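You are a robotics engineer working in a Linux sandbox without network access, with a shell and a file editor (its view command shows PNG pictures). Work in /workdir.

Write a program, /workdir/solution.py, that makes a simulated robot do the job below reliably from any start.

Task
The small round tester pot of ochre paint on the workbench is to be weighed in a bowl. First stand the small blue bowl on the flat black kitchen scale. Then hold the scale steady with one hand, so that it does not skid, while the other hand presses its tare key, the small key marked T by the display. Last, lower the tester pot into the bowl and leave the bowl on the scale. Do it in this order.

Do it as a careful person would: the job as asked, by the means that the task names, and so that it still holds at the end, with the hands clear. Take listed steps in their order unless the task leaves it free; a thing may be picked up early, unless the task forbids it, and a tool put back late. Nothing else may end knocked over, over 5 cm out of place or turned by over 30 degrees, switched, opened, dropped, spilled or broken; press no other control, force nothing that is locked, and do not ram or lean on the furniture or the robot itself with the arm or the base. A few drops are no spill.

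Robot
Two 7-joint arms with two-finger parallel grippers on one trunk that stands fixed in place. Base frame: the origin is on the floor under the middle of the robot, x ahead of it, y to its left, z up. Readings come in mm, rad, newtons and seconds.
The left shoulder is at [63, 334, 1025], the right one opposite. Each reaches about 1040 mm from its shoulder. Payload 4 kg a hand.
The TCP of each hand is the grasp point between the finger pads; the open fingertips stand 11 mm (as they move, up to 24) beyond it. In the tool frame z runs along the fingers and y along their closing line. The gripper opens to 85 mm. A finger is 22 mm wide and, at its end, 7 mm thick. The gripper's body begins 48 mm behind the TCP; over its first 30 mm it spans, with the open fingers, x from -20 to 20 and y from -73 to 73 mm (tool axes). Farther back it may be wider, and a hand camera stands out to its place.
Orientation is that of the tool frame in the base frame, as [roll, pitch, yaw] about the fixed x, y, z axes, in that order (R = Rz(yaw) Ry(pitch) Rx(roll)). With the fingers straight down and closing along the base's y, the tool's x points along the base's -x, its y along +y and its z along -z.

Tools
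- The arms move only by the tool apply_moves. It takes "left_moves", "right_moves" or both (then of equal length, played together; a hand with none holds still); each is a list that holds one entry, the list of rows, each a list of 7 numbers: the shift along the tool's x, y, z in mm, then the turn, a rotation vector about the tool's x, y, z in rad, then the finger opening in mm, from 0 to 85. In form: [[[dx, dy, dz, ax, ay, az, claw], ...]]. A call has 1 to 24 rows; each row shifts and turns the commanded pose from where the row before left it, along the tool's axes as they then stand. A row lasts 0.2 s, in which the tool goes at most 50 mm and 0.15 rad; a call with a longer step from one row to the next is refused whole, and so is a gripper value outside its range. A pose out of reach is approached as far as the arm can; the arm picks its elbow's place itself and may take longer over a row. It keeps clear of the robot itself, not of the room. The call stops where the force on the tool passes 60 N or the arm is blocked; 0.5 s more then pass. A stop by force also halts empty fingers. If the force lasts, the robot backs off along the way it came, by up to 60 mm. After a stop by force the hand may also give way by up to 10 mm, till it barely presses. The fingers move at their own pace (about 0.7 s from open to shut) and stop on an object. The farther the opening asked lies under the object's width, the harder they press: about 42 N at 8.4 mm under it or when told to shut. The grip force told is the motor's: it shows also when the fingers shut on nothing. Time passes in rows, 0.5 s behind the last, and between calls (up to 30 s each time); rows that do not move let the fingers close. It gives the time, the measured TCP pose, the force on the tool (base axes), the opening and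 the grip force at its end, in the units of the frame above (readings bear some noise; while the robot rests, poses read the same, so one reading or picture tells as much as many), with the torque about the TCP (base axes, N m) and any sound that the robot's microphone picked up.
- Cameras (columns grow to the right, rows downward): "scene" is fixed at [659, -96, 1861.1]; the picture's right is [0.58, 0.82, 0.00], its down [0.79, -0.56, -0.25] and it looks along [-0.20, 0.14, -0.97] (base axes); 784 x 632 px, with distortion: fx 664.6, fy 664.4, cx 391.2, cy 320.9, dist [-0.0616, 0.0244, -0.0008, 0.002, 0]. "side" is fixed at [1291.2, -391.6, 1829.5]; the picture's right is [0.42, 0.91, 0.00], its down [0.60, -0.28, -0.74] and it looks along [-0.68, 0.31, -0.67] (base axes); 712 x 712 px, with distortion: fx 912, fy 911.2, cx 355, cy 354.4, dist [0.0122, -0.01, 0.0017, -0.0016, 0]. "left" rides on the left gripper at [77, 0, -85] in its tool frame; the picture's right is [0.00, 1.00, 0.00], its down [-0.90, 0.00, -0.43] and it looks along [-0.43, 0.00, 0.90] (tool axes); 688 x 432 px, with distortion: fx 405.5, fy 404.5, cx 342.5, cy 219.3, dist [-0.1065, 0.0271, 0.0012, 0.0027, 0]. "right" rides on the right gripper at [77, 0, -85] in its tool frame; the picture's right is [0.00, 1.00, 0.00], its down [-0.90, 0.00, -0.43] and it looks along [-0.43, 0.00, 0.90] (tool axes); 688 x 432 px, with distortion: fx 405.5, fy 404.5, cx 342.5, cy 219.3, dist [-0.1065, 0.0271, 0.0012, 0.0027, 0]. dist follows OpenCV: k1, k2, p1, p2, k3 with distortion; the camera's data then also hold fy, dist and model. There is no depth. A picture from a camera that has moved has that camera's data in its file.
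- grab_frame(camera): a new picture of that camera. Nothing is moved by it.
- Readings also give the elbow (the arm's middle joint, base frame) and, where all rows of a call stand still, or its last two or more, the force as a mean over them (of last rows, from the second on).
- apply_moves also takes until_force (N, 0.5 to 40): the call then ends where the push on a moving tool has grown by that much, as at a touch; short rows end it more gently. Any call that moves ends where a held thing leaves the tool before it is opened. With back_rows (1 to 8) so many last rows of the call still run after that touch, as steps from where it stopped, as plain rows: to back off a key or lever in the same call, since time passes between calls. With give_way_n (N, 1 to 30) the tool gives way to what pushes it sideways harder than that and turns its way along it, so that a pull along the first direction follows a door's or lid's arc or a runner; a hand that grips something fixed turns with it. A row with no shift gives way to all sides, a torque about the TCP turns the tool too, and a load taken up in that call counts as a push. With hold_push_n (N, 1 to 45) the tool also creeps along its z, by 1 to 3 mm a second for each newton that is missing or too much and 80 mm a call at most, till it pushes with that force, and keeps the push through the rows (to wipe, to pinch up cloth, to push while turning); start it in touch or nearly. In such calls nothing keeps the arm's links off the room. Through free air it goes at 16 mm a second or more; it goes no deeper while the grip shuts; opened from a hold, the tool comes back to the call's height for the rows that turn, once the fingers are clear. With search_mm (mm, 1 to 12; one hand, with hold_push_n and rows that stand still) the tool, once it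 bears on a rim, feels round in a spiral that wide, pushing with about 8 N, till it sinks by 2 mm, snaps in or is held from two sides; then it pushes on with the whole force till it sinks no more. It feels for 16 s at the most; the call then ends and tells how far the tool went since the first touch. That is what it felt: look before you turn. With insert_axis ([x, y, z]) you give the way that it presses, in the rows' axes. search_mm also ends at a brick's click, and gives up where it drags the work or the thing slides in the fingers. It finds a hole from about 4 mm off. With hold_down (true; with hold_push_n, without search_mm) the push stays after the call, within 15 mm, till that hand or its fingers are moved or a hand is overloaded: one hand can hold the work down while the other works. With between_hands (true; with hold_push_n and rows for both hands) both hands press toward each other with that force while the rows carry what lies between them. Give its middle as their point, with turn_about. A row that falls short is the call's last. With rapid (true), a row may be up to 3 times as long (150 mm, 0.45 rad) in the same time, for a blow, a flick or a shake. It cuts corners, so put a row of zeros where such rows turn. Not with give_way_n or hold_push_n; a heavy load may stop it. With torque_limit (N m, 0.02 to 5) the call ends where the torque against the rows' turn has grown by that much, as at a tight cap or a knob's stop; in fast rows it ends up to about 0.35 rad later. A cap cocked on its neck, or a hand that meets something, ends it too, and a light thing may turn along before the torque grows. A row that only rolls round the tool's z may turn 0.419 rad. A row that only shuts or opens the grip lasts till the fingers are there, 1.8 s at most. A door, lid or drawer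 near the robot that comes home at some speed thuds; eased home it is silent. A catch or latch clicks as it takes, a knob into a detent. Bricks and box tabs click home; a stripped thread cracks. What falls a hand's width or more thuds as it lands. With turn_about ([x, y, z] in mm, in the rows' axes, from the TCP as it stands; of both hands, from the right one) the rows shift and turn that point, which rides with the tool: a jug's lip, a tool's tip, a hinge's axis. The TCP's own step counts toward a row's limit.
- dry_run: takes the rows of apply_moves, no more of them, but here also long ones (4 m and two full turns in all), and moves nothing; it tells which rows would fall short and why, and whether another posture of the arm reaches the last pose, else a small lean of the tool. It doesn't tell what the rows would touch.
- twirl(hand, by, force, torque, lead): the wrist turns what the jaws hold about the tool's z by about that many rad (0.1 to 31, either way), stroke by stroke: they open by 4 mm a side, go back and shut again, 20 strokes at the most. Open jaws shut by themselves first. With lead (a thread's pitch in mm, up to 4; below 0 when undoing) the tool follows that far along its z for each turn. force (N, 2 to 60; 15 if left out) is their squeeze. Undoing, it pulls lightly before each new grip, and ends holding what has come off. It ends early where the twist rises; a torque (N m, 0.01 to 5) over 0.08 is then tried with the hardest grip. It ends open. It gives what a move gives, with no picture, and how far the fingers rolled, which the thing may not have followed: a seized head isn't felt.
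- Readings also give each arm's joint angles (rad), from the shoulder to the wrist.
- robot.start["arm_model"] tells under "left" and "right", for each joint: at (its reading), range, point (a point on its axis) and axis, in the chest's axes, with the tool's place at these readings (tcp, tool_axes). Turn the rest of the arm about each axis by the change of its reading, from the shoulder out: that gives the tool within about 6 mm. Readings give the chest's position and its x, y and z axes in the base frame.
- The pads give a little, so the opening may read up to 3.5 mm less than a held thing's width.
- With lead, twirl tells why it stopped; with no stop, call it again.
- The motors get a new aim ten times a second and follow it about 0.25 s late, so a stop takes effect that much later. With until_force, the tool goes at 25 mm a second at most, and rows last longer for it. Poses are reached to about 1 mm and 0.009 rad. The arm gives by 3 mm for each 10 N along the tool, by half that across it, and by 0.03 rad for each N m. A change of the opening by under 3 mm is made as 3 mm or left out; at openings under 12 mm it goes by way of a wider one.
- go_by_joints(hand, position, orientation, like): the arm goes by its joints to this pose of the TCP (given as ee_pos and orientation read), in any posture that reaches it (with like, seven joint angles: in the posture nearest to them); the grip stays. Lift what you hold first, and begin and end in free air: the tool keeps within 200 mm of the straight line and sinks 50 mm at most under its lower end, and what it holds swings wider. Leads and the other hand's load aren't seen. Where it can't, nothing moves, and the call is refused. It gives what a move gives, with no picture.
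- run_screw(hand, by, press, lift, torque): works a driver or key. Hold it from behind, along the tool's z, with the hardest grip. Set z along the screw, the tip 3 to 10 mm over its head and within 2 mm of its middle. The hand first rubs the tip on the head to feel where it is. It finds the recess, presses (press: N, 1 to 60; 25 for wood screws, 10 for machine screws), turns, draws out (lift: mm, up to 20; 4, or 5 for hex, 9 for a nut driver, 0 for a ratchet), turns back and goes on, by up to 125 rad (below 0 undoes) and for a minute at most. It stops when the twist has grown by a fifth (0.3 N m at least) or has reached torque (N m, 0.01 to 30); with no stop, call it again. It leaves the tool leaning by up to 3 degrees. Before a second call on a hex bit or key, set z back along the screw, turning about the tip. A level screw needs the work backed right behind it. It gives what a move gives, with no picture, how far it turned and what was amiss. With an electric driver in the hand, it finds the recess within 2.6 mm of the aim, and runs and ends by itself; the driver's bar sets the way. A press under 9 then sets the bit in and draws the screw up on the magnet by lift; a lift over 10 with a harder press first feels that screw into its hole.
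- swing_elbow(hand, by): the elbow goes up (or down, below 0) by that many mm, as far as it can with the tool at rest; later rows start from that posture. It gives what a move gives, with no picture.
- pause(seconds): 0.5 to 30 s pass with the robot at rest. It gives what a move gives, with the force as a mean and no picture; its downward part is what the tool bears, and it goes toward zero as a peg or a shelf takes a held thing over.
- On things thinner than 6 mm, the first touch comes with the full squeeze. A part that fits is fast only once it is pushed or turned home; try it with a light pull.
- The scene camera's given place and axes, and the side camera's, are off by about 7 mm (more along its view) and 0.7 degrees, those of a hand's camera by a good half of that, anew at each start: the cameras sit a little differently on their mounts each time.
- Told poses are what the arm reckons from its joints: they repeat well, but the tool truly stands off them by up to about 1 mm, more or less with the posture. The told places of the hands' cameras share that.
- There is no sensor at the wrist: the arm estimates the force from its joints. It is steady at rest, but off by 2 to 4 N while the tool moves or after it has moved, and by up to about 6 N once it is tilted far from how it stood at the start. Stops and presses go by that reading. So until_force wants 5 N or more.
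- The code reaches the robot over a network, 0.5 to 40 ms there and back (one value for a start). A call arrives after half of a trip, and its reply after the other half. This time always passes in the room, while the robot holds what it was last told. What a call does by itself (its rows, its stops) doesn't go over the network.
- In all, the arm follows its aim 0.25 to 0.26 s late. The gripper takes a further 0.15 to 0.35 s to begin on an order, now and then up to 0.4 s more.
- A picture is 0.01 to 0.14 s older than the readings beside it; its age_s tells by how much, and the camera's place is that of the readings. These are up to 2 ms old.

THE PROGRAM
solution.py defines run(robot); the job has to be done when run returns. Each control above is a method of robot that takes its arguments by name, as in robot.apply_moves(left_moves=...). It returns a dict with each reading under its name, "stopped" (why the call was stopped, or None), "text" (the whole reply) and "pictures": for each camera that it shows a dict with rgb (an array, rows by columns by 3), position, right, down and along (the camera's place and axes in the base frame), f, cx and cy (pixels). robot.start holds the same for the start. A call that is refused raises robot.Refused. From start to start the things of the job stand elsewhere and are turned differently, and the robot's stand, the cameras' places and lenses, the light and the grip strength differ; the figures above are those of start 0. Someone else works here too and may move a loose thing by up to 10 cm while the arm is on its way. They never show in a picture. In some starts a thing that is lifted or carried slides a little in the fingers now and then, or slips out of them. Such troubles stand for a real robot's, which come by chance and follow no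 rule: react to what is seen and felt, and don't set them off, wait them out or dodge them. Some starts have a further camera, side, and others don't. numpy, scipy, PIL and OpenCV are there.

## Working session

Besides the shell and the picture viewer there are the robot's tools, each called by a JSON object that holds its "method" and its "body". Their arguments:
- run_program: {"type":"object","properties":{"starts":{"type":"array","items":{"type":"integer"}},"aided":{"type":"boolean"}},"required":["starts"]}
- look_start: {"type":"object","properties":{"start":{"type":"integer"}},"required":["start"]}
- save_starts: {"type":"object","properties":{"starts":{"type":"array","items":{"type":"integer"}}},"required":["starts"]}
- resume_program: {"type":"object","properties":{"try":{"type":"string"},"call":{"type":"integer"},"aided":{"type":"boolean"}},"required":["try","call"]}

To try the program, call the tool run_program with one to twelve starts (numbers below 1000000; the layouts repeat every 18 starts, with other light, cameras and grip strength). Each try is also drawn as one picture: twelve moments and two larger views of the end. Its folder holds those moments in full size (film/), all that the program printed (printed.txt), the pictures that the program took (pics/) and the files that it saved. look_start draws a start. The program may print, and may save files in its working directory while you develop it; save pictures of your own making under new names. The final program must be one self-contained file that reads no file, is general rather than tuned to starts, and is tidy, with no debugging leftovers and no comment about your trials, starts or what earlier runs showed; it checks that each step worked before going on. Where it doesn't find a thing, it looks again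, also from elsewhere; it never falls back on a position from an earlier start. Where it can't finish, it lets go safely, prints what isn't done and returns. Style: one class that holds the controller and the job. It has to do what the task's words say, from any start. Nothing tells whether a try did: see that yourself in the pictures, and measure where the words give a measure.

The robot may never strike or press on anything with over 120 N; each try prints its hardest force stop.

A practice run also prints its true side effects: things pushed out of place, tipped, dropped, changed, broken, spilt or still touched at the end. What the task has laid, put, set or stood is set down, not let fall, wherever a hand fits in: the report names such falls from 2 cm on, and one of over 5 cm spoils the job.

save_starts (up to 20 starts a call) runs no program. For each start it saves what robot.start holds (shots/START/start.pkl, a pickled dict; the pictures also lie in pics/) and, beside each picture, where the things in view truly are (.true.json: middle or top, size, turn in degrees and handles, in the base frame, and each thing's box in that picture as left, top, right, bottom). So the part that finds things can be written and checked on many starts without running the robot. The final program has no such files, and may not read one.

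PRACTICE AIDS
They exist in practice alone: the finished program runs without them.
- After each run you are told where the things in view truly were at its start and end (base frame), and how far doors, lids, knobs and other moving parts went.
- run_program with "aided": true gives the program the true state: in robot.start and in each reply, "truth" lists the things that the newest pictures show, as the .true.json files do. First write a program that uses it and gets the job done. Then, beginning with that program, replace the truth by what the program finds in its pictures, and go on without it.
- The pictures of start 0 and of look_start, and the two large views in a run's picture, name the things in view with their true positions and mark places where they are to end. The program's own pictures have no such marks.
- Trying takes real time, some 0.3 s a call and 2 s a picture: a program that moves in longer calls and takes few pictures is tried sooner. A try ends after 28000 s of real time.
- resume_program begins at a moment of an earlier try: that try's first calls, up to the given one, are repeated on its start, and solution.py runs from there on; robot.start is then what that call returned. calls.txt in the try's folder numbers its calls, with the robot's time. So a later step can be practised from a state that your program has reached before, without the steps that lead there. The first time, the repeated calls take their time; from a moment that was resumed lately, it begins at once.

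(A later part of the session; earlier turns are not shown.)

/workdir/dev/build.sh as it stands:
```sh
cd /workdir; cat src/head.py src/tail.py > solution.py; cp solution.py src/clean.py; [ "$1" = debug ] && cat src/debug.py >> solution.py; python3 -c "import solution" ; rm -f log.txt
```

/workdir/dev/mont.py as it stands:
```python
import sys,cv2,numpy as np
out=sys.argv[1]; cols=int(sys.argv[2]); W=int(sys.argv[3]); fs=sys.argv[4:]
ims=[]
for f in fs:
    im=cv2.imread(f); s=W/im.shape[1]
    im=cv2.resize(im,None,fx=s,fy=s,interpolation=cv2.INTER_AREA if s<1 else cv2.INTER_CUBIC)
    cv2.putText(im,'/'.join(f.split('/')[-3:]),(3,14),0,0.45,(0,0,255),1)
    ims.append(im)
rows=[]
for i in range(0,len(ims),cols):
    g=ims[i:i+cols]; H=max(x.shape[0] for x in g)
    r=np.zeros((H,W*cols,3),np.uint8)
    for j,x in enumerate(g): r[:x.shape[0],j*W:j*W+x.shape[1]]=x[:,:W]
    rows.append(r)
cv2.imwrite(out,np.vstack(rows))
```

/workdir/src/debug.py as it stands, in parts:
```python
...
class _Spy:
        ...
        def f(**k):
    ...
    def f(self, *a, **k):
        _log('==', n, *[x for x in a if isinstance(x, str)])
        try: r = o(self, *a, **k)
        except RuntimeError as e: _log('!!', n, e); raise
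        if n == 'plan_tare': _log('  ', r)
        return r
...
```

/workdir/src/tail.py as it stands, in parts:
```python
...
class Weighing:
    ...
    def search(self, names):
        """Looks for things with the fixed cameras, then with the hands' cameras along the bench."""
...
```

```bash
cd /workdir; cat > dev/summ.py <<'E'
import sys,re,glob,numpy as np
def arr(s): return np.array(s.split(),float)
for d in sorted(sys.argv[1:],key=lambda d:(d.split('_')[0],int(d.split('start')[1]))):
    L=open(d+'/log.txt').read().split('\n')
    Q=np.array([arr(m.group(1)) for l in L for m in [re.search(r' q \[([^\]]*)\]',l)] if m])
    push=[(re.search(r"hold_push_n': (\d+)",l).group(1),arr(re.search(r't [\d.]+ \[([^\]]*)\]',l).group(1))[2],arr(re.search(r' F \[([^\]]*)\]',l).group(1))[2],float(re.search(r' F \[[^\]]*\] ([-\d.]+)',l).group(1)),'click' in l) for l in L if 'hold_push_n' in l]
    W=[float(m.group(1)) for l in L for m in [re.search(r' w ([\d.]+) ',l)] if m]
    tl={n:max([float(m.group(1)) for l in L for m in [re.search(r'fit '+n+r' .*tilt ([\d.]+) m (?:1.00|0.[89]\d).*free',l)] if m] or [0]) for n in('bowl','pot')}
    print(d[5:],'j7 %.1f j4 %.1f-%.1f j6 %.1f-%.1f'%(abs(Q[:,6]).max(),Q[:,3].min(),Q[:,3].max(),Q[:,5].min(),Q[:,5].max()),' '.join('%s:%.0f/%.0f%s'%(p[0],p[2],p[3],'c'*p[4]) for p in push),'tilt',tl['bowl'],tl['pot'],'pics',sum(' PIC ' in l for l in L),[l[3:60] for i,l in enumerate(L) if l.startswith('!!') and not L[i-1].startswith('!!')] or '')
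E
python3 dev/summ.py runs/009_*; python3 dev/mont.py /tmp/m.png 4 450 runs/009_start{2,6,10,11,13,14,7,8}/film/07*.png 2>/dev/null || ls runs/009_start2/film
```

```text
009_start2 j7 1.7 j4 0.8-1.8 j6 0.5-1.6 10:10/-0 12:12/10c tilt 1.1 4.0 pics 33 
009_start3 j7 1.5 j4 1.2-1.8 j6 0.6-1.4 10:10/0 12:12/10c tilt 0.9 0.4 pics 29 
009_start4 j7 1.3 j4 0.7-1.8 j6 0.7-1.4 10:10/-0 12:13/10c tilt 2.0 0.6 pics 27 
009_start6 j7 2.3 j4 1.2-2.1 j6 0.4-1.3 10:10/0 12:12/10c tilt 0.7 0.5 pics 34 ["pick the bowl isn't where it was"]
009_start7 j7 1.6 j4 1.3-1.9 j6 0.5-1.2 10:10/-1 12:13/10c tilt 6.7 2.9 pics 30 
009_start8 j7 2.1 j4 1.4-2.1 j6 0.4-1.2 10:9/1 12:11/11c tilt 1.2 0.6 pics 28 
009_start10 j7 1.5 j4 0.6-1.9 j6 0.5-1.3 10:11/-1 12:12/10c tilt 1.0 0.4 pics 28 
009_start11 j7 1.8 j4 0.6-1.9 j6 0.6-1.6 10:11/1 12:12/10c tilt 0.7 0.5 pics 29 
009_start12 j7 1.6 j4 1.4-2.0 j6 0.5-1.2 10:10/-0 12:11/10c tilt 1.9 0.7 pics 33 ["pick the bowl isn't where it was"]
009_start13 j7 1.8 j4 1.2-2.0 j6 0.5-1.2 10:10/0 12:12/10c tilt 0.9 1.0 pics 29 
009_start14 j7 2.1 j4 0.8-2.1 j6 0.5-1.5 10:11/2 12:12/10c tilt 0.7 0.6 pics 28 
009_start15 j7 2.0 j4 0.6-1.9 j6 0.5-1.5 10:10/-1 12:12/10c tilt 0.9 1.1 pics 29 
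```

```bash
cd /workdir; ls runs/009_start2/film; python3 - <<'E'
import glob,cv2,numpy as np
ims=[]
for n in (2,3,6,10,11,13,14,7,8):
    d=f'runs/009_start{n}'; L=open(d+'/log.txt').read().split('\n')
    i=[k for k,l in enumerate(L) if "hold_push_n': 12" in l][0]; npic=sum(' PIC ' in x for x in L[:i])
    pics=sorted(f for f in glob.glob(d+'/pics/*.png') if not f.split('/')[-1].startswith('000'))
    im=cv2.resize(cv2.imread(pics[npic-1]),(516,324),interpolation=cv2.INTER_AREA); cv2.putText(im,d[5:],(5,18),0,.55,(0,0,255),2); ims.append(im)
    print(n,[l.strip()[:100] for l in L if "'left', ((" in l or "'right', ((" in l][0][:8], [l[l.index('tilt'):][:70] for l in L[i-14:i] if 'fit scale' in l])
cv2.imwrite('/tmp/m.png',np.vstack([np.hstack(ims[i:i+3]) for i in range(0,9,3)]))
E
```

```text
00_0s.png
01_17s.png
02_32s.png
03_38s.png
04_49s.png
05_61s.png
06_75s.png
07_87s.png
08_99s.png
09_104s.png
10_117s.png
11_129s.png
2 ('right' ["tilt 0.0 m 0.94 s 0.63  ('err', array([ 0.1, -1.5, -0.6]))", "tilt 0.0 m 0.96 s 0.34  ('err', array([ 1.1, -0.2, -0.6]))", "tilt 0.0 m 0.96 s 0.32  ('err', array([ 1. , -0.5, -0.6]))"]
3 ('left', ["tilt 0.0 m 1.00 s 0.63  ('err', array([-0. ,  0.2,  0.3]))", "tilt 0.0 m 0.97 s 0.44  ('err', array([ 0.3, -0.2, -0. ]))"]
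6 ('left', ["tilt 0.0 m 0.99 s 0.54  ('err', array([-0.9, -0.4, -1.2]))", "tilt 0.0 m 1.00 s 0.49  ('err', array([-1. , -0.2, -1.1]))"]
10 ('right' ["tilt 0.0 m 1.00 s 0.56  ('err', array([1. , 0.8, 0.7]))", "tilt 0.0 m 1.00 s 0.21  ('err', array([-0.1,  0.8,  0.7]))"]
11 ('left', ["tilt 0.0 m 1.00 s 0.56  ('err', array([-0.5,  0.4,  0.2]))", "tilt 0.0 m 0.96 s 0.58  ('err', array([ 0. , -0.8,  0.3]))"]
13 ('left', ["tilt 0.0 m 1.00 s 0.33  ('err', array([-1.4,  2.3, -0.6]))", "tilt 0.0 m 1.00 s 0.49  ('err', array([-0.7, -0.5, -0.6]))"]
14 ('right' ["tilt 0.0 m 0.85 s 0.58  ('err', array([-1.5,  1.2, -0.6]))", "tilt 0.0 m 0.97 s 0.61  ('err', array([ 0.3, -0.5, -0.5]))"]
7 ('left', ["tilt 0.0 m 1.00 s 0.31  ('err', array([-1.4,  0.4, -0.1]))", "tilt 0.0 m 0.97 s 0.64  ('err', array([-0.6, -1. , -0.3]))"]
8 ('left', ["tilt 0.0 m 1.00 s 0.65  ('err', array([ 1.1,  0.7, -0.6]))", "tilt 0.0 m 0.90 s 0.36  ('err', array([ 0.1, -1.7, -0.6]))"]
```

View /tmp/m.png

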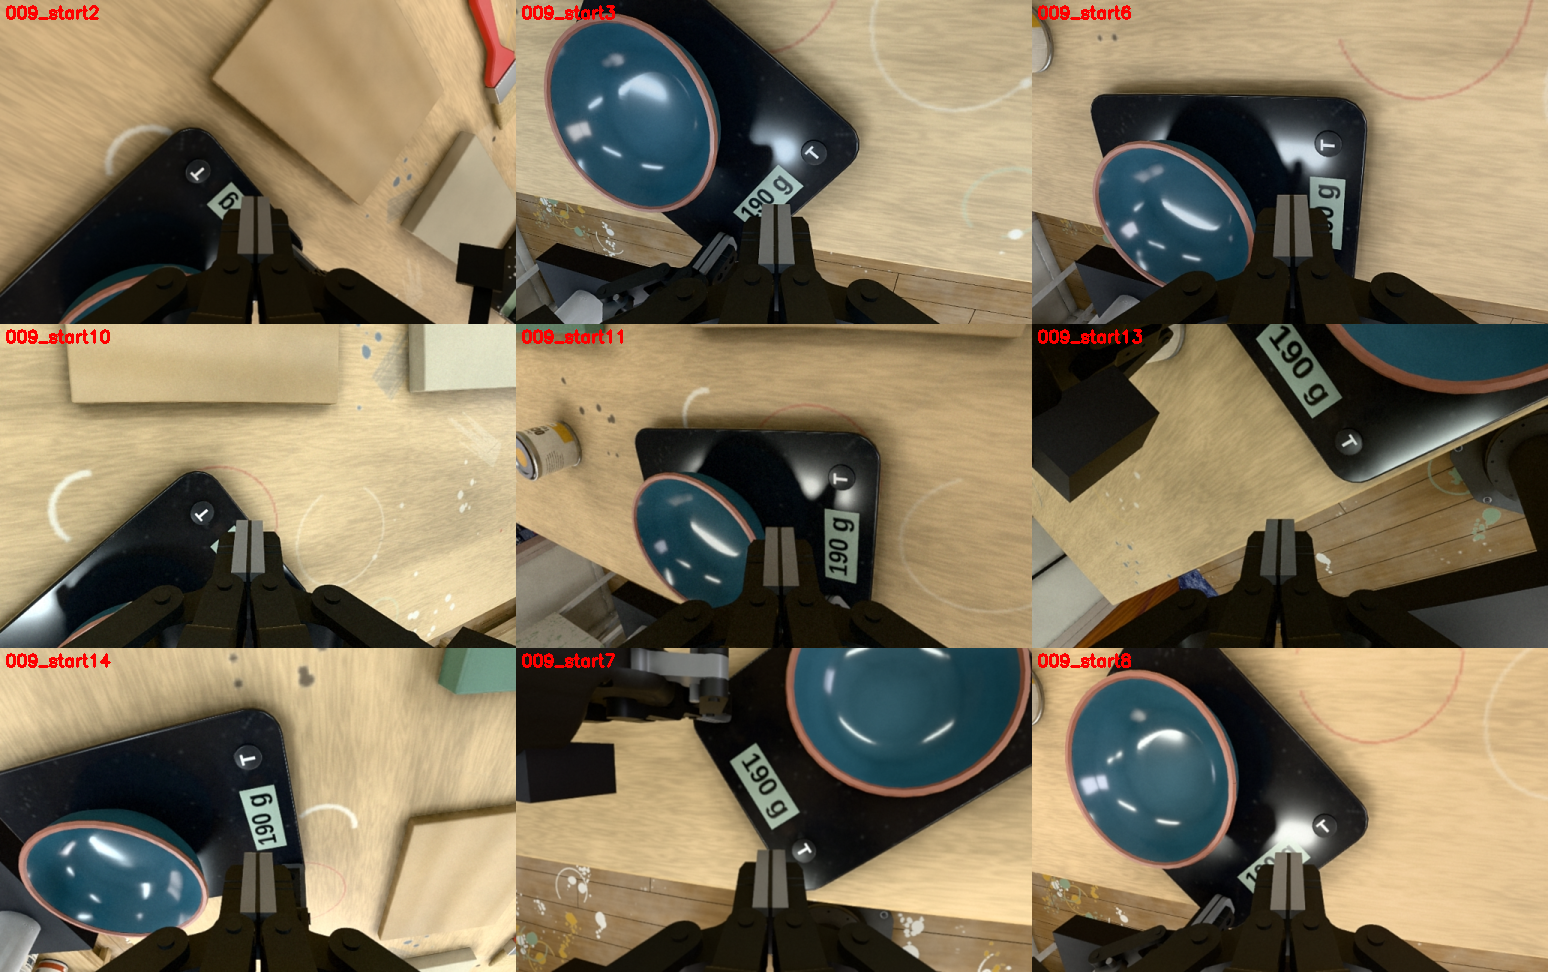

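```bash
cd /workdir; sh dev/build.sh
```

```text
(no output)
```

{"method": "run_program", "body": {"starts": [52,53,54,55,59,63]}}

```text
start 52: the program ran to its end; ended at 123 s after 88 calls; force stops 0; side effects: none; picture: runs/010_start52/film.png
truly, at the start (base frame, mm): small bowl middle [633.0, -372.0, 902.0], turned 73.0 degrees; kitchen scale pan top [562.0, -13.0, 898.0], turned 111.0 degrees; kitchen scale middle [579.0, -7.0, 889.0], turned 111.0 degrees; kitchen scale tare button middle [639.0, 76.0, 899.0], slid to -0.0 (shut 0.0, open 2.0); tester pot middle [620.0, 230.0, 907.0], turned 90.0 degrees; tin lid middle [620.0, 230.0, 937.0], turned 90.0 degrees
truly, at the end (base frame, mm): small bowl middle [562.0, -13.0, 920.0], turned 74.0 degrees; kitchen scale pan top [562.0, -13.0, 898.0], turned 111.0 degrees; kitchen scale middle [579.0, -7.0, 889.0], turned 111.0 degrees; kitchen scale tare button middle [639.0, 75.0, 899.0], slid to -0.0 (shut 0.0, open 2.0); tester pot middle [562.0, -12.0, 930.0], turned 90.0 degrees
truly, parts that move: kitchen scale tare button slides from 0 (shut) to 2 (open) mm: -0 at the start, -0 to 2 on the way, -0 at the end; heat gun switch slides from 0 (shut) to 14 (open) mm: 0 at the start, 0 to 0 on the way, 0 at the end
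Done.

start 53: the program ran to its end; ended at 160 s after 111 calls; force stops 0; side effects: none; picture: runs/010_start53/film.png
truly, at the start (base frame, mm): small bowl middle [563.0, -285.0, 902.0], turned -95.0 degrees; kitchen scale pan top [546.0, -4.0, 898.0], turned -148.0 degrees; kitchen scale middle [536.0, 11.0, 889.0], turned -148.0 degrees; kitchen scale tare button middle [443.0, 54.0, 899.0], slid to -0.0 (shut 0.0, open 2.0); tester pot middle [620.0, 280.0, 907.0], turned 90.0 degrees; tin lid middle [620.0, 280.0, 937.0], turned 90.0 degrees
truly, at the end (base frame, mm): small bowl middle [547.0, -5.0, 920.0], turned -94.0 degrees; kitchen scale pan top [546.0, -4.0, 898.0], turned -148.0 degrees; kitchen scale middle [536.0, 11.0, 889.0], turned -148.0 degrees; kitchen scale tare button middle [443.0, 54.0, 899.0], slid to -0.0 (shut 0.0, open 2.0); tester pot middle [547.0, -5.0, 930.0], turned 92.0 degrees
truly, parts that move: kitchen scale tare button slides from 0 (shut) to 2 (open) mm: -0 at the start, -0 to 2 on the way, -0 at the end
Trouble: the right hand was stopped: stopped in row 2 (right hand): the held thing left the tool; the commanded pose is now the measured one
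Done.

start 54: the program ran to its end; ended at 127 s after 87 calls; force stops 0; side effects: none; picture: runs/010_start54/film.png
truly, at the start (base frame, mm): small bowl middle [501.0, -308.0, 902.0], turned -179.0 degrees; kitchen scale pan top [609.0, 110.0, 898.0], turned -80.0 degrees; kitchen scale middle [591.0, 107.0, 889.0], turned -80.0 degrees; kitchen scale tare button middle [516.0, 38.0, 899.0], slid to -0.0 (shut 0.0, open 2.0); tester pot middle [620.0, 280.0, 907.0], turned 90.0 degrees; tin lid middle [620.0, 280.0, 937.0], turned 90.0 degrees
truly, at the end (base frame, mm): small bowl middle [610.0, 111.0, 920.0], turned -179.0 degrees; kitchen scale pan top [609.0, 110.0, 898.0], turned -80.0 degrees; kitchen scale middle [591.0, 107.0, 889.0], turned -80.0 degrees; kitchen scale tare button middle [516.0, 38.0, 899.0], slid to -0.0 (shut 0.0, open 2.0); tester pot middle [610.0, 111.0, 930.0], turned 93.0 degrees; tin lid middle [610.0, 111.0, 960.0], turned 93.0 degrees
truly, parts that move: kitchen scale tare button slides from 0 (shut) to 2 (open) mm: -0 at the start, -0 to 2 on the way, -0 at the end; heat gun switch slides from 0 (shut) to 14 (open) mm: 0 at the start, 0 to 0 on the way, 0 at the end
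Done.

start 55: the program ran to its end; ended at 164 s after 111 calls; force stops 0; side effects: none; picture: runs/010_start55/film.png
truly, at the start (base frame, mm): small bowl middle [476.0, -402.0, 902.0], turned -97.0 degrees; kitchen scale pan top [566.0, -63.0, 898.0], turned -103.0 degrees; kitchen scale middle [548.0, -59.0, 889.0], turned -103.0 degrees; kitchen scale tare button middle [452.0, -93.0, 899.0], slid to -0.0 (shut 0.0, open 2.0); tester pot middle [620.0, 230.0, 907.0], turned 90.0 degrees; tin lid middle [620.0, 230.0, 937.0], turned 90.0 degrees
truly, at the end (base frame, mm): small bowl middle [568.0, -63.0, 920.0], turned -102.0 degrees; kitchen scale pan top [566.0, -63.0, 898.0], turned -103.0 degrees; kitchen scale middle [548.0, -59.0, 889.0], turned -103.0 degrees; kitchen scale tare button middle [452.0, -93.0, 899.0], slid to -0.0 (shut 0.0, open 2.0); tester pot middle [568.0, -61.0, 930.0], turned 88.0 degrees
truly, parts that move: kitchen scale tare button slides from 0 (shut) to 2 (open) mm: -0 at the start, -0 to 2 on the way, -0 at the end
Trouble: the right hand was stopped: stopped in row 1 (right hand): the held thing left the tool; the commanded pose is now the measured one
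Done.

start 59: the program ran to its end; ended at 160 s after 115 calls; force stops 0; side effects: none; picture: runs/010_start59/film.png
truly, at the start (base frame, mm): small bowl middle [517.0, -338.0, 902.0], turned -114.0 degrees; kitchen scale pan top [544.0, 18.0, 898.0], turned 92.0 degrees; kitchen scale middle [562.0, 18.0, 889.0], turned 92.0 degrees; kitchen scale tare button middle [646.0, 76.0, 899.0], slid to -0.0 (shut 0.0, open 2.0); tester pot middle [620.0, 280.0, 907.0], turned 90.0 degrees; tin lid middle [620.0, 280.0, 937.0], turned 90.0 degrees
truly, at the end (base frame, mm): small bowl middle [545.0, 17.0, 920.0], turned -116.0 degrees; kitchen scale pan top [544.0, 18.0, 898.0], turned 92.0 degrees; kitchen scale middle [562.0, 18.0, 889.0], turned 92.0 degrees; kitchen scale tare button middle [646.0, 76.0, 899.0], slid to -0.0 (shut 0.0, open 2.0); tester pot middle [546.0, 17.0, 930.0], turned 97.0 degrees
truly, parts that move: kitchen scale tare button slides from 0 (shut) to 2 (open) mm: -0 at the start, -0 to 2 on the way, -0 at the end; heat gun switch slides from 0 (shut) to 14 (open) mm: 0 at the start, 0 to 0 on the way, 0 at the end
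Trouble: the pot has shifted too far in the fingers
Done.

start 63: the program ran to its end; ended at 184 s after 123 calls; force stops 0; side effects: none; picture: runs/010_start63/film.png
truly, at the start (base frame, mm): small bowl middle [676.0, -371.0, 902.0], turned -127.0 degrees; kitchen scale pan top [589.0, -1.0, 898.0], turned -106.0 degrees; kitchen scale middle [572.0, 4.0, 889.0], turned -106.0 degrees; kitchen scale tare button middle [474.0, -26.0, 899.0], slid to -0.0 (shut 0.0, open 2.0); tester pot middle [670.0, 230.0, 907.0], turned 90.0 degrees; tin lid middle [670.0, 230.0, 937.0], turned 90.0 degrees
truly, at the end (base frame, mm): small bowl middle [592.0, 0.0, 920.0], turned -127.0 degrees; kitchen scale pan top [589.0, 0.0, 898.0], turned -105.0 degrees; kitchen scale middle [572.0, 4.0, 889.0], turned -105.0 degrees; kitchen scale tare button middle [475.0, -26.0, 899.0], slid to -0.0 (shut 0.0, open 2.0); tester pot middle [592.0, -1.0, 930.0], turned 90.0 degrees
truly, parts that move: kitchen scale tare button slides from 0 (shut) to 2 (open) mm: -0 at the start, -0 to 2 on the way, -0 at the end
Trouble: the bowl has shifted too far in the fingers
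Done.
```

```bash
cd /workdir; cat runs/010_start59/calls.txt | sed -n '60,72p' | cut -c1-200; cat > dev/around.py <<'E'
import sys,glob,cv2,numpy as np
# pictures around the recoveries (go_by_joints in mid-run)
ims=[]
for d in sys.argv[1:]:
    C=[l for l in open(d+'/calls.txt') if l[:1].isdigit() or l.strip()[:1].isdigit()]
    g=[i for i,l in enumerate(C) if 'go_by_joints' in l][2:-2:2]
    pics=sorted(f for f in glob.glob(d+'/pics/*.png') if not f.split('/')[-1].startswith('000'))
    for i in g[:2]:
        n=sum('grab_frame' in l for l in C[:i])
        for f in pics[n-2:n+2]:
            im=cv2.resize(cv2.imread(f),(430,270),interpolation=cv2.INTER_AREA); cv2.putText(im,d[5:]+' '+f.split('/')[-1],(5,18),0,.5,(0,0,255),2); ims.append(im)
cv2.imwrite('/tmp/m.png',np.vstack([np.hstack(ims[i:i+4]) for i in range(0,len(ims),4)]))
E
python3 dev/around.py runs/010_start{53,55,59,63}
```

```text
60 101.8 s apply_moves
61 101.8 s grab_frame
62 103.7 s apply_moves
63 104.7 s apply_moves
64 104.7 s grab_frame
65 106.5 s apply_moves
66 106.5 s grab_frame
67 109.5 s apply_moves
68 110.7 s apply_moves
69 112.2 s apply_moves
70 113.0 s apply_moves
71 117.6 s go_by_joints
72 118.7 s apply_moves
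```

View /tmp/m.png

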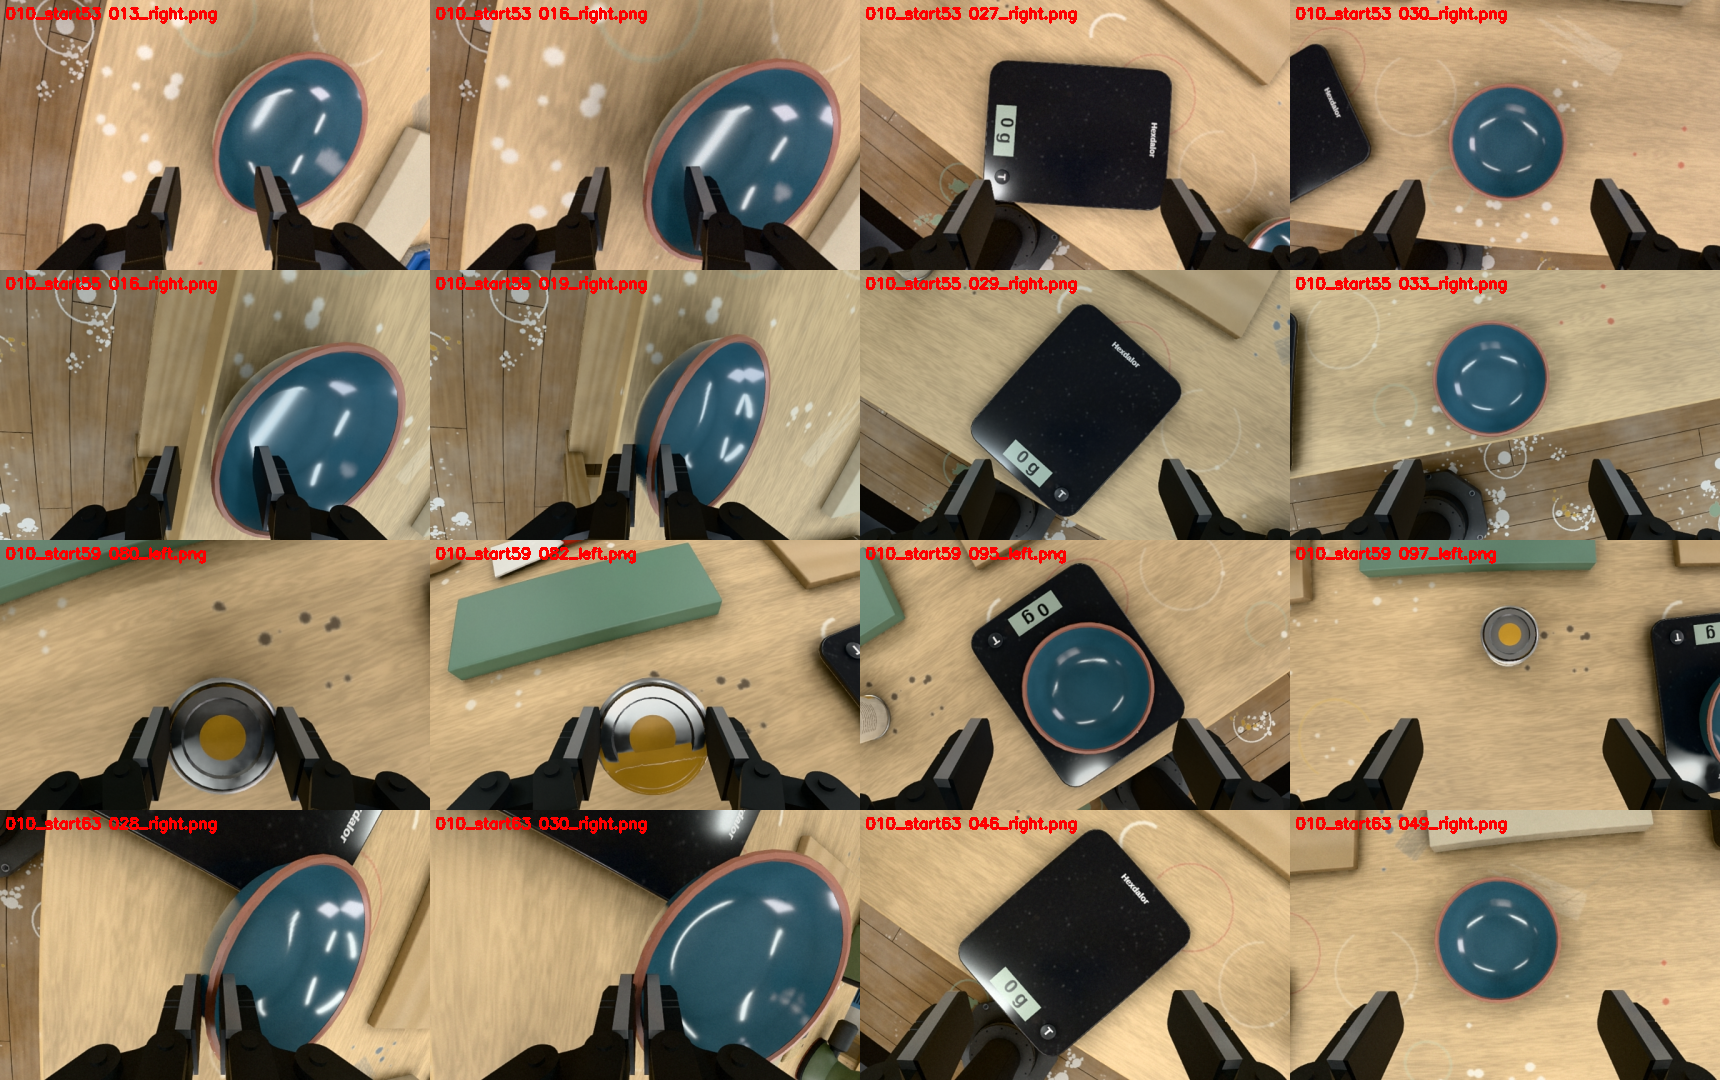

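```bash
cd /workdir; wc -l src/*.py solution.py; cat src/head.py
```

```text
   843 src/clean.py
    48 src/debug.py
   253 src/head.py
   590 src/tail.py
   843 solution.py
  2577 total
"""Stands the bowl on the kitchen scale, tares the scale and lowers the tester pot into the bowl.

Lengths are in mm and angles in rad. A pose is a 4 x 4 matrix in the base frame. The pose of a
thing lies in the middle of its top, with z up; the scale's y runs from its display to its back.
"""
from itertools import product

import cv2
import numpy as np
from numpy.linalg import inv, norm
from scipy.spatial.transform import Rotation

UP = np.array([0.0, 0.0, 1.0])
LIGHT, WARM = 0, 1                      # picture channels: brightness, red less blue

# The robot
SIDE = {"left": 1, "right": -1}
OTHER = {"left": "right", "right": "left"}
SHOULDER = {hand: np.array([63.0, 334.0 * side, 1025.0]) for hand, side in SIDE.items()}
WRIST = (0, 0, -309)                    # in the tool frame
WRIST_REACH = 715
HAND_CAMERA = (77, 0, -85)
CAMERA_LEAN = 0.44                      # at this lean of the tool its camera looks straight down
OPEN = 85

# The things
ROUGH_BENCH_HEIGHT = 890                # only starts the search; the height is then measured
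HEIGHT = {"scale": 18, "bowl": 44, "pot": 57}
RADIUS = {"bowl": 64, "pot": 28}
BOWL_FLOOR = 5                          # thickness of the bowl's bottom
SCALE_SIZE = (168, 218)
DISPLAY, DISPLAY_SIZE = (0, -86, 0), (60.4, 24.3)
PAN = (0, 18, 0)
KEY = (55, -86, 3)
HOLD = (-62, -89, 0)                    # the corner beyond the display; a hand here isn't weighed
SCALE_PLATE = 5.3                       # thickness of the scale's top plate

# Openings to come in with, to grip and to let go; the width that a good grip reads; where to wait
GRIP = {"bowl": {"open": 40, "shut": 0, "loose": 30, "width": (3, 12), "standoff": 45},
        "pot": {"open": OPEN, "shut": 45, "loose": 68, "width": (51, 60), "standoff": 62}}
ATTEMPTS = 10


def frame(position=(0, 0, 0), turn=(0, 0, 0)):
    """Pose from a position and a rotation vector."""
    pose = np.eye(4)
    pose[:3, :3] = Rotation.from_rotvec(turn).as_matrix()
    pose[:3, 3] = position
    return pose


def place(pose, points):
    """Points given in a pose's own frame, in the frame around it."""
    return np.asarray(points, float) @ pose[:3, :3].T + pose[:3, 3]


def offset(a, b):
    """Distance and angle between two poses."""
    return norm(a[:3, 3] - b[:3, 3]), Rotation.from_matrix(a[:3, :3].T @ b[:3, :3]).magnitude()


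def heading(azimuth):
    return np.array([np.cos(azimuth), np.sin(azimuth), 0.0])


def bearing(start, end):
    return np.arctan2(end[1] - start[1], end[0] - start[0])


def pointing_down(position, facing, lean, toward):
    """Tool pose: fingers down, camera to the azimuth `facing`, wrist leaned to `toward`."""
    return (frame(position, lean * np.cross(UP, heading(toward)))
            @ frame(turn=facing * UP) @ frame(turn=(np.pi, 0, 0)))


def finger_length(opening):
    """How far the fingertips stand beyond the TCP."""
    return 23.5 - 12.5 * (opening / OPEN) ** 2


def line(start, end, count):
    """Edge points as rows of position and direction; the higher value lies to their left."""
    start, end = np.array(start, float), np.array(end, float)
    along = (np.arange(count)[:, None] + 0.5) / count
    return np.c_[start + along * (end - start), np.tile((end - start) / norm(end - start), (count, 1))]


def circle(radius, sense=1, count=60):
    """Edge points of a circle that has the higher value inside (sense 1) or outside (-1)."""
    angle = np.linspace(0, 2 * np.pi, count, endpoint=False)
    cos, sin, zero = np.cos(angle), np.sin(angle), 0 * angle
    return np.c_[radius * cos, radius * sin, zero, -sense * sin, sense * cos, zero]


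def rectangle(middle, size, corner, sense, spacing):
    """Edge points of a rectangle's sides without its corners; sense as for a circle."""
    sides = []
    for k in range(4):
        out, along = heading(k * np.pi / 2), heading((k + 1) * np.pi / 2) * sense
        mid, half = np.add(middle, out * size[k % 2] / 2), size[1 - k % 2] / 2 - corner
        sides.append(line(mid - half * along, mid + half * along, round(2 * half / spacing)))
    return np.vstack(sides)


def finger_edges():
    """The edges of the open fingers that the hand's own camera sees, in the tool frame."""
    gap = 42.6
    edges = [((-9.5, gap, 11), (9.5, gap, 11), 13), ((-11, gap, -23), (-11, gap, 8), 21),
             ((11, gap + 1, 8.2), (11, gap + 6, 8.2), 10),
             ((11, gap + 1.5, 8), (11, gap + 1.5, -24), 21),
             ((11, gap + 2.5, -26.5), (11, gap + 7, -26.5), 9)]
    one = np.vstack([line(*edge) for edge in edges])
    return np.vstack([one, one * [1, -1, 1, -1, 1, -1]])


# What each thing is known by: edge points, picture channel, least contrast, tolerance in mm
LOOKS = {
    "scale": (np.vstack([rectangle((0, 0, 0), SCALE_SIZE, 20, -1, 6),
                         rectangle(DISPLAY, DISPLAY_SIZE, 2, 1, 4)]), LIGHT, 0.05, 1.3),
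    "bowl": (circle(58.9, -1), WARM, 0.12, 1.3),        # blue inside a salmon rim
    "pot": (circle(11.0), WARM, 0.10, 0.4),             # ochre dot on a grey lid
    "fingers": (finger_edges(), LIGHT, 0.04, 0.4),
}


def project(view, points):
    """Pixel coordinates of points in the base frame."""
    local = place(inv(view["pose"]), points)
    x, y = (np.clip(local[..., k] / np.maximum(local[..., 2], 1), -1.5, 1.5) for k in (0, 1))
    k1, k2, p1, p2, k3 = view["dist"]
    r2 = x * x + y * y
    gain = 1 + r2 * (k1 + r2 * (k2 + r2 * k3))
    bent = np.stack([x * gain + 2 * p1 * x * y + p2 * (r2 + 2 * x * x),
                     y * gain + 2 * p2 * x * y + p1 * (r2 + 2 * y * y)], -1)
    return bent * view["focal"] + view["centre"]


def sample(image, pixels):
    return cv2.remap(image, pixels.astype(np.float32), None, cv2.INTER_LINEAR,
                     borderMode=cv2.BORDER_REPLICATE)


def in_sight(view, name, points):
    """Which points lie in the picture and behind neither the fingers nor another thing."""
    pixels = project(view, points)
    clear = ((pixels > 3) & (pixels < np.array(view["channels"][0].shape[::-1]) - 4)).all(-1)

    def crossing(pose, axis, level):
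        eye, local = place(inv(pose), view["pose"][:3, 3]), place(inv(pose), points)
        share = (eye[axis] - level) / np.maximum(eye[axis] - local[..., axis], 1e-6)
        return eye + np.minimum(share, 1)[..., None] * (local - eye), share < 1

    if "tool" in view and name != "fingers":
        (front, behind), (back, _) = crossing(view["tool"], 0, 11), crossing(view["tool"], 0, -11)
        gap, from_tip = view["opening"] / 2, finger_length(view["opening"]) - front[..., 2]
        thickness = np.interp(from_tip, (0, 30, 38, 60), (13, 15, 36, 70))
        clear &= ~(behind & (from_tip > -3) & (abs(back[..., 1]) > gap - 4)
                   & (abs(front[..., 1]) < gap + thickness))
    for cover, pose in view["covers"].items():
        if cover != name and name != "fingers":
            for depth in (0, HEIGHT[cover] / 2, HEIGHT[cover] - 8)[:2 + (cover == "pot")]:
                through, behind = crossing(pose, 2, -depth)
                clear &= ~(behind & (norm(through[..., :2], axis=-1) < RADIUS[cover] + 2))
    return clear


def across(view, pose, edges):
    """Pixels of edge points, and unit vectors in the picture along and across the edge."""
    pixels = project(view, place(pose, edges[:, :3]))
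    along = project(view, place(pose, edges[:, :3] + 0.5 * edges[:, 3:])) - pixels
    along /= np.maximum(norm(along, axis=1, keepdims=True), 1e-9)
    return pixels, along, along[:, ::-1] * [1, -1]


def fit(view, name, guess, slack, reach=8):
    """Draws a thing's edges onto the picture's, from a guess that is off by about `slack`.

    Returns the pose, the share of the edges in sight that match, and the share in sight.
    """
    edges, channel, contrast, tolerance = LOOKS[name]
    slack, x = np.array(slack, float), np.zeros(6)
    if name == "scale":                 # a side that faces the camera ends at its lower edge
        outward = np.cross(UP, edges[:, 3:])
        to_eye = place(inv(guess), view["pose"][:3, 3]) - edges[:, :3]
        facing = ((outward * (edges[:, :3] - DISPLAY)).sum(1) > 0) & ((outward * to_eye).sum(1) > 0)
        edges = edges - np.outer(facing, (0, 0, SCALE_PLATE, 0, 0, 0))

    def posed(x):
        return guess @ frame(x[:3] * slack[:3], x[3:] * slack[3:])

    def misfit(x):
        return ((project(view, place(posed(x), edges[:, :3])) - found) * normal).sum(1)

    zoom = view["focal"][0] / norm(place(guess, edges[:, :3]).mean(0) - view["pose"][:3, 3])
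    for span in np.maximum(2, zoom * reach * np.array([1, 0.6, 0.3, 0.15])):
        pixels, along, normal = across(view, posed(x), edges)
        steps = np.arange(-span - 1, span + 1.01, 0.5)
        rungs = pixels[:, None] + normal[:, None] * steps[:, None]
        profile = np.mean([sample(view["channels"][channel], rungs + k * along[:, None])
                           for k in (-1, 0, 1)], 0)
        rise = profile[:, 4:] - profile[:, :-4]
        peak = np.clip(rise.argmax(1), 1, rise.shape[1] - 2)
        before, top, after = (rise[np.arange(len(edges)), peak + k] for k in (-1, 0, 1))
        vertex = np.clip((before - after) / np.minimum(2 * (before - 2 * top + after), -1e-9), -1, 1)
        found = pixels + normal * (steps[peak + 2] + vertex / 2)[:, None]
        seen = in_sight(view, name, place(posed(x), edges[:, :3]))
        usable = seen & (top > contrast)
        for k in range(1, 6):
            miss = misfit(x)
            slope = np.stack([(misfit(x + 1e-3 * unit) - miss) / 1e-3 for unit in np.eye(6)], 1)
            weight = usable / (1 + (miss / max(0.6, span / 2 / k)) ** 2) ** 2
            x = x - np.linalg.solve(slope.T @ (slope * weight[:, None]) + np.eye(6),
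                                    slope.T @ (weight * miss) + x)
    matched = usable & (abs(misfit(x)) < max(1.2, zoom * tolerance))
    return posed(x), matched.sum() / max(seen.sum(), 1), seen.mean()


def candidates(view, name, middle, half_size, count=4, cell=2.5):
    """The likeliest upright poses of a thing whose top lies level with `middle`, best first."""
    edges, channel, contrast, _ = LOOKS[name]
    margin = int(norm(edges[:, :2], axis=1).max() / cell) + 2
    xs, ys = (np.arange(-half - margin * cell, half + margin * cell, cell) for half in half_size)
    plane = np.dstack([*np.meshgrid(xs, ys), np.zeros((len(ys), len(xs)))]) + middle
    plan = cv2.GaussianBlur(sample(view["channels"][channel], project(view, plane)), (0, 0), 1)
    slopes = np.array(np.gradient(plan))[::-1]
    slopes *= in_sight(view, name, plane) / (norm(slopes, axis=0) + contrast / 2)
    yaws = np.radians(np.arange(0, 360, 4)) if name == "scale" else [0.0]
    best, best_yaw = np.full(plan.shape, -np.inf), np.zeros(plan.shape)
    for yaw in yaws:
        turn = frame(turn=yaw * UP)
        column, row = (np.round(place(turn, edges[:, :3])[:, :2] / cell).astype(int) + margin).T
        score = 0
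        for slope, uphill in zip(slopes, place(turn, np.cross(UP, edges[:, 3:])).T):
            kernel = np.zeros((2 * margin + 1,) * 2, np.float32)
            np.add.at(kernel, (row, column), uphill)
            score = score + cv2.filter2D(slope, -1, kernel, borderType=cv2.BORDER_CONSTANT)
        best_yaw[score > best] = yaw
        best = np.maximum(best, score)
    best[(abs(plane - middle)[..., :2] > half_size).any(-1)] = -np.inf
    for _ in range(count):
        peak = np.unravel_index(best.argmax(), best.shape)
        yield frame(plane[peak], best_yaw[peak] * UP)
        best[norm(plane - plane[peak], axis=-1) < 20] = -np.inf


def make_view(picture):
    rgb = cv2.GaussianBlur(picture["rgb"].astype(np.float32) / 255, (0, 0), 0.7)
    axes = Rotation.from_matrix(np.transpose([picture[k] for k in ("right", "down", "along")]))
    return {"pose": frame(picture["position"], axes.as_rotvec()),
            "focal": np.array([picture["f"], picture.get("fy", picture["f"])]),
            "centre": np.array([picture["cx"], picture["cy"]]),
            "dist": picture.get("dist", [0] * 5),
            "channels": (rgb.mean(2), rgb[..., 0] - rgb[..., 2]), "covers": {}}
```

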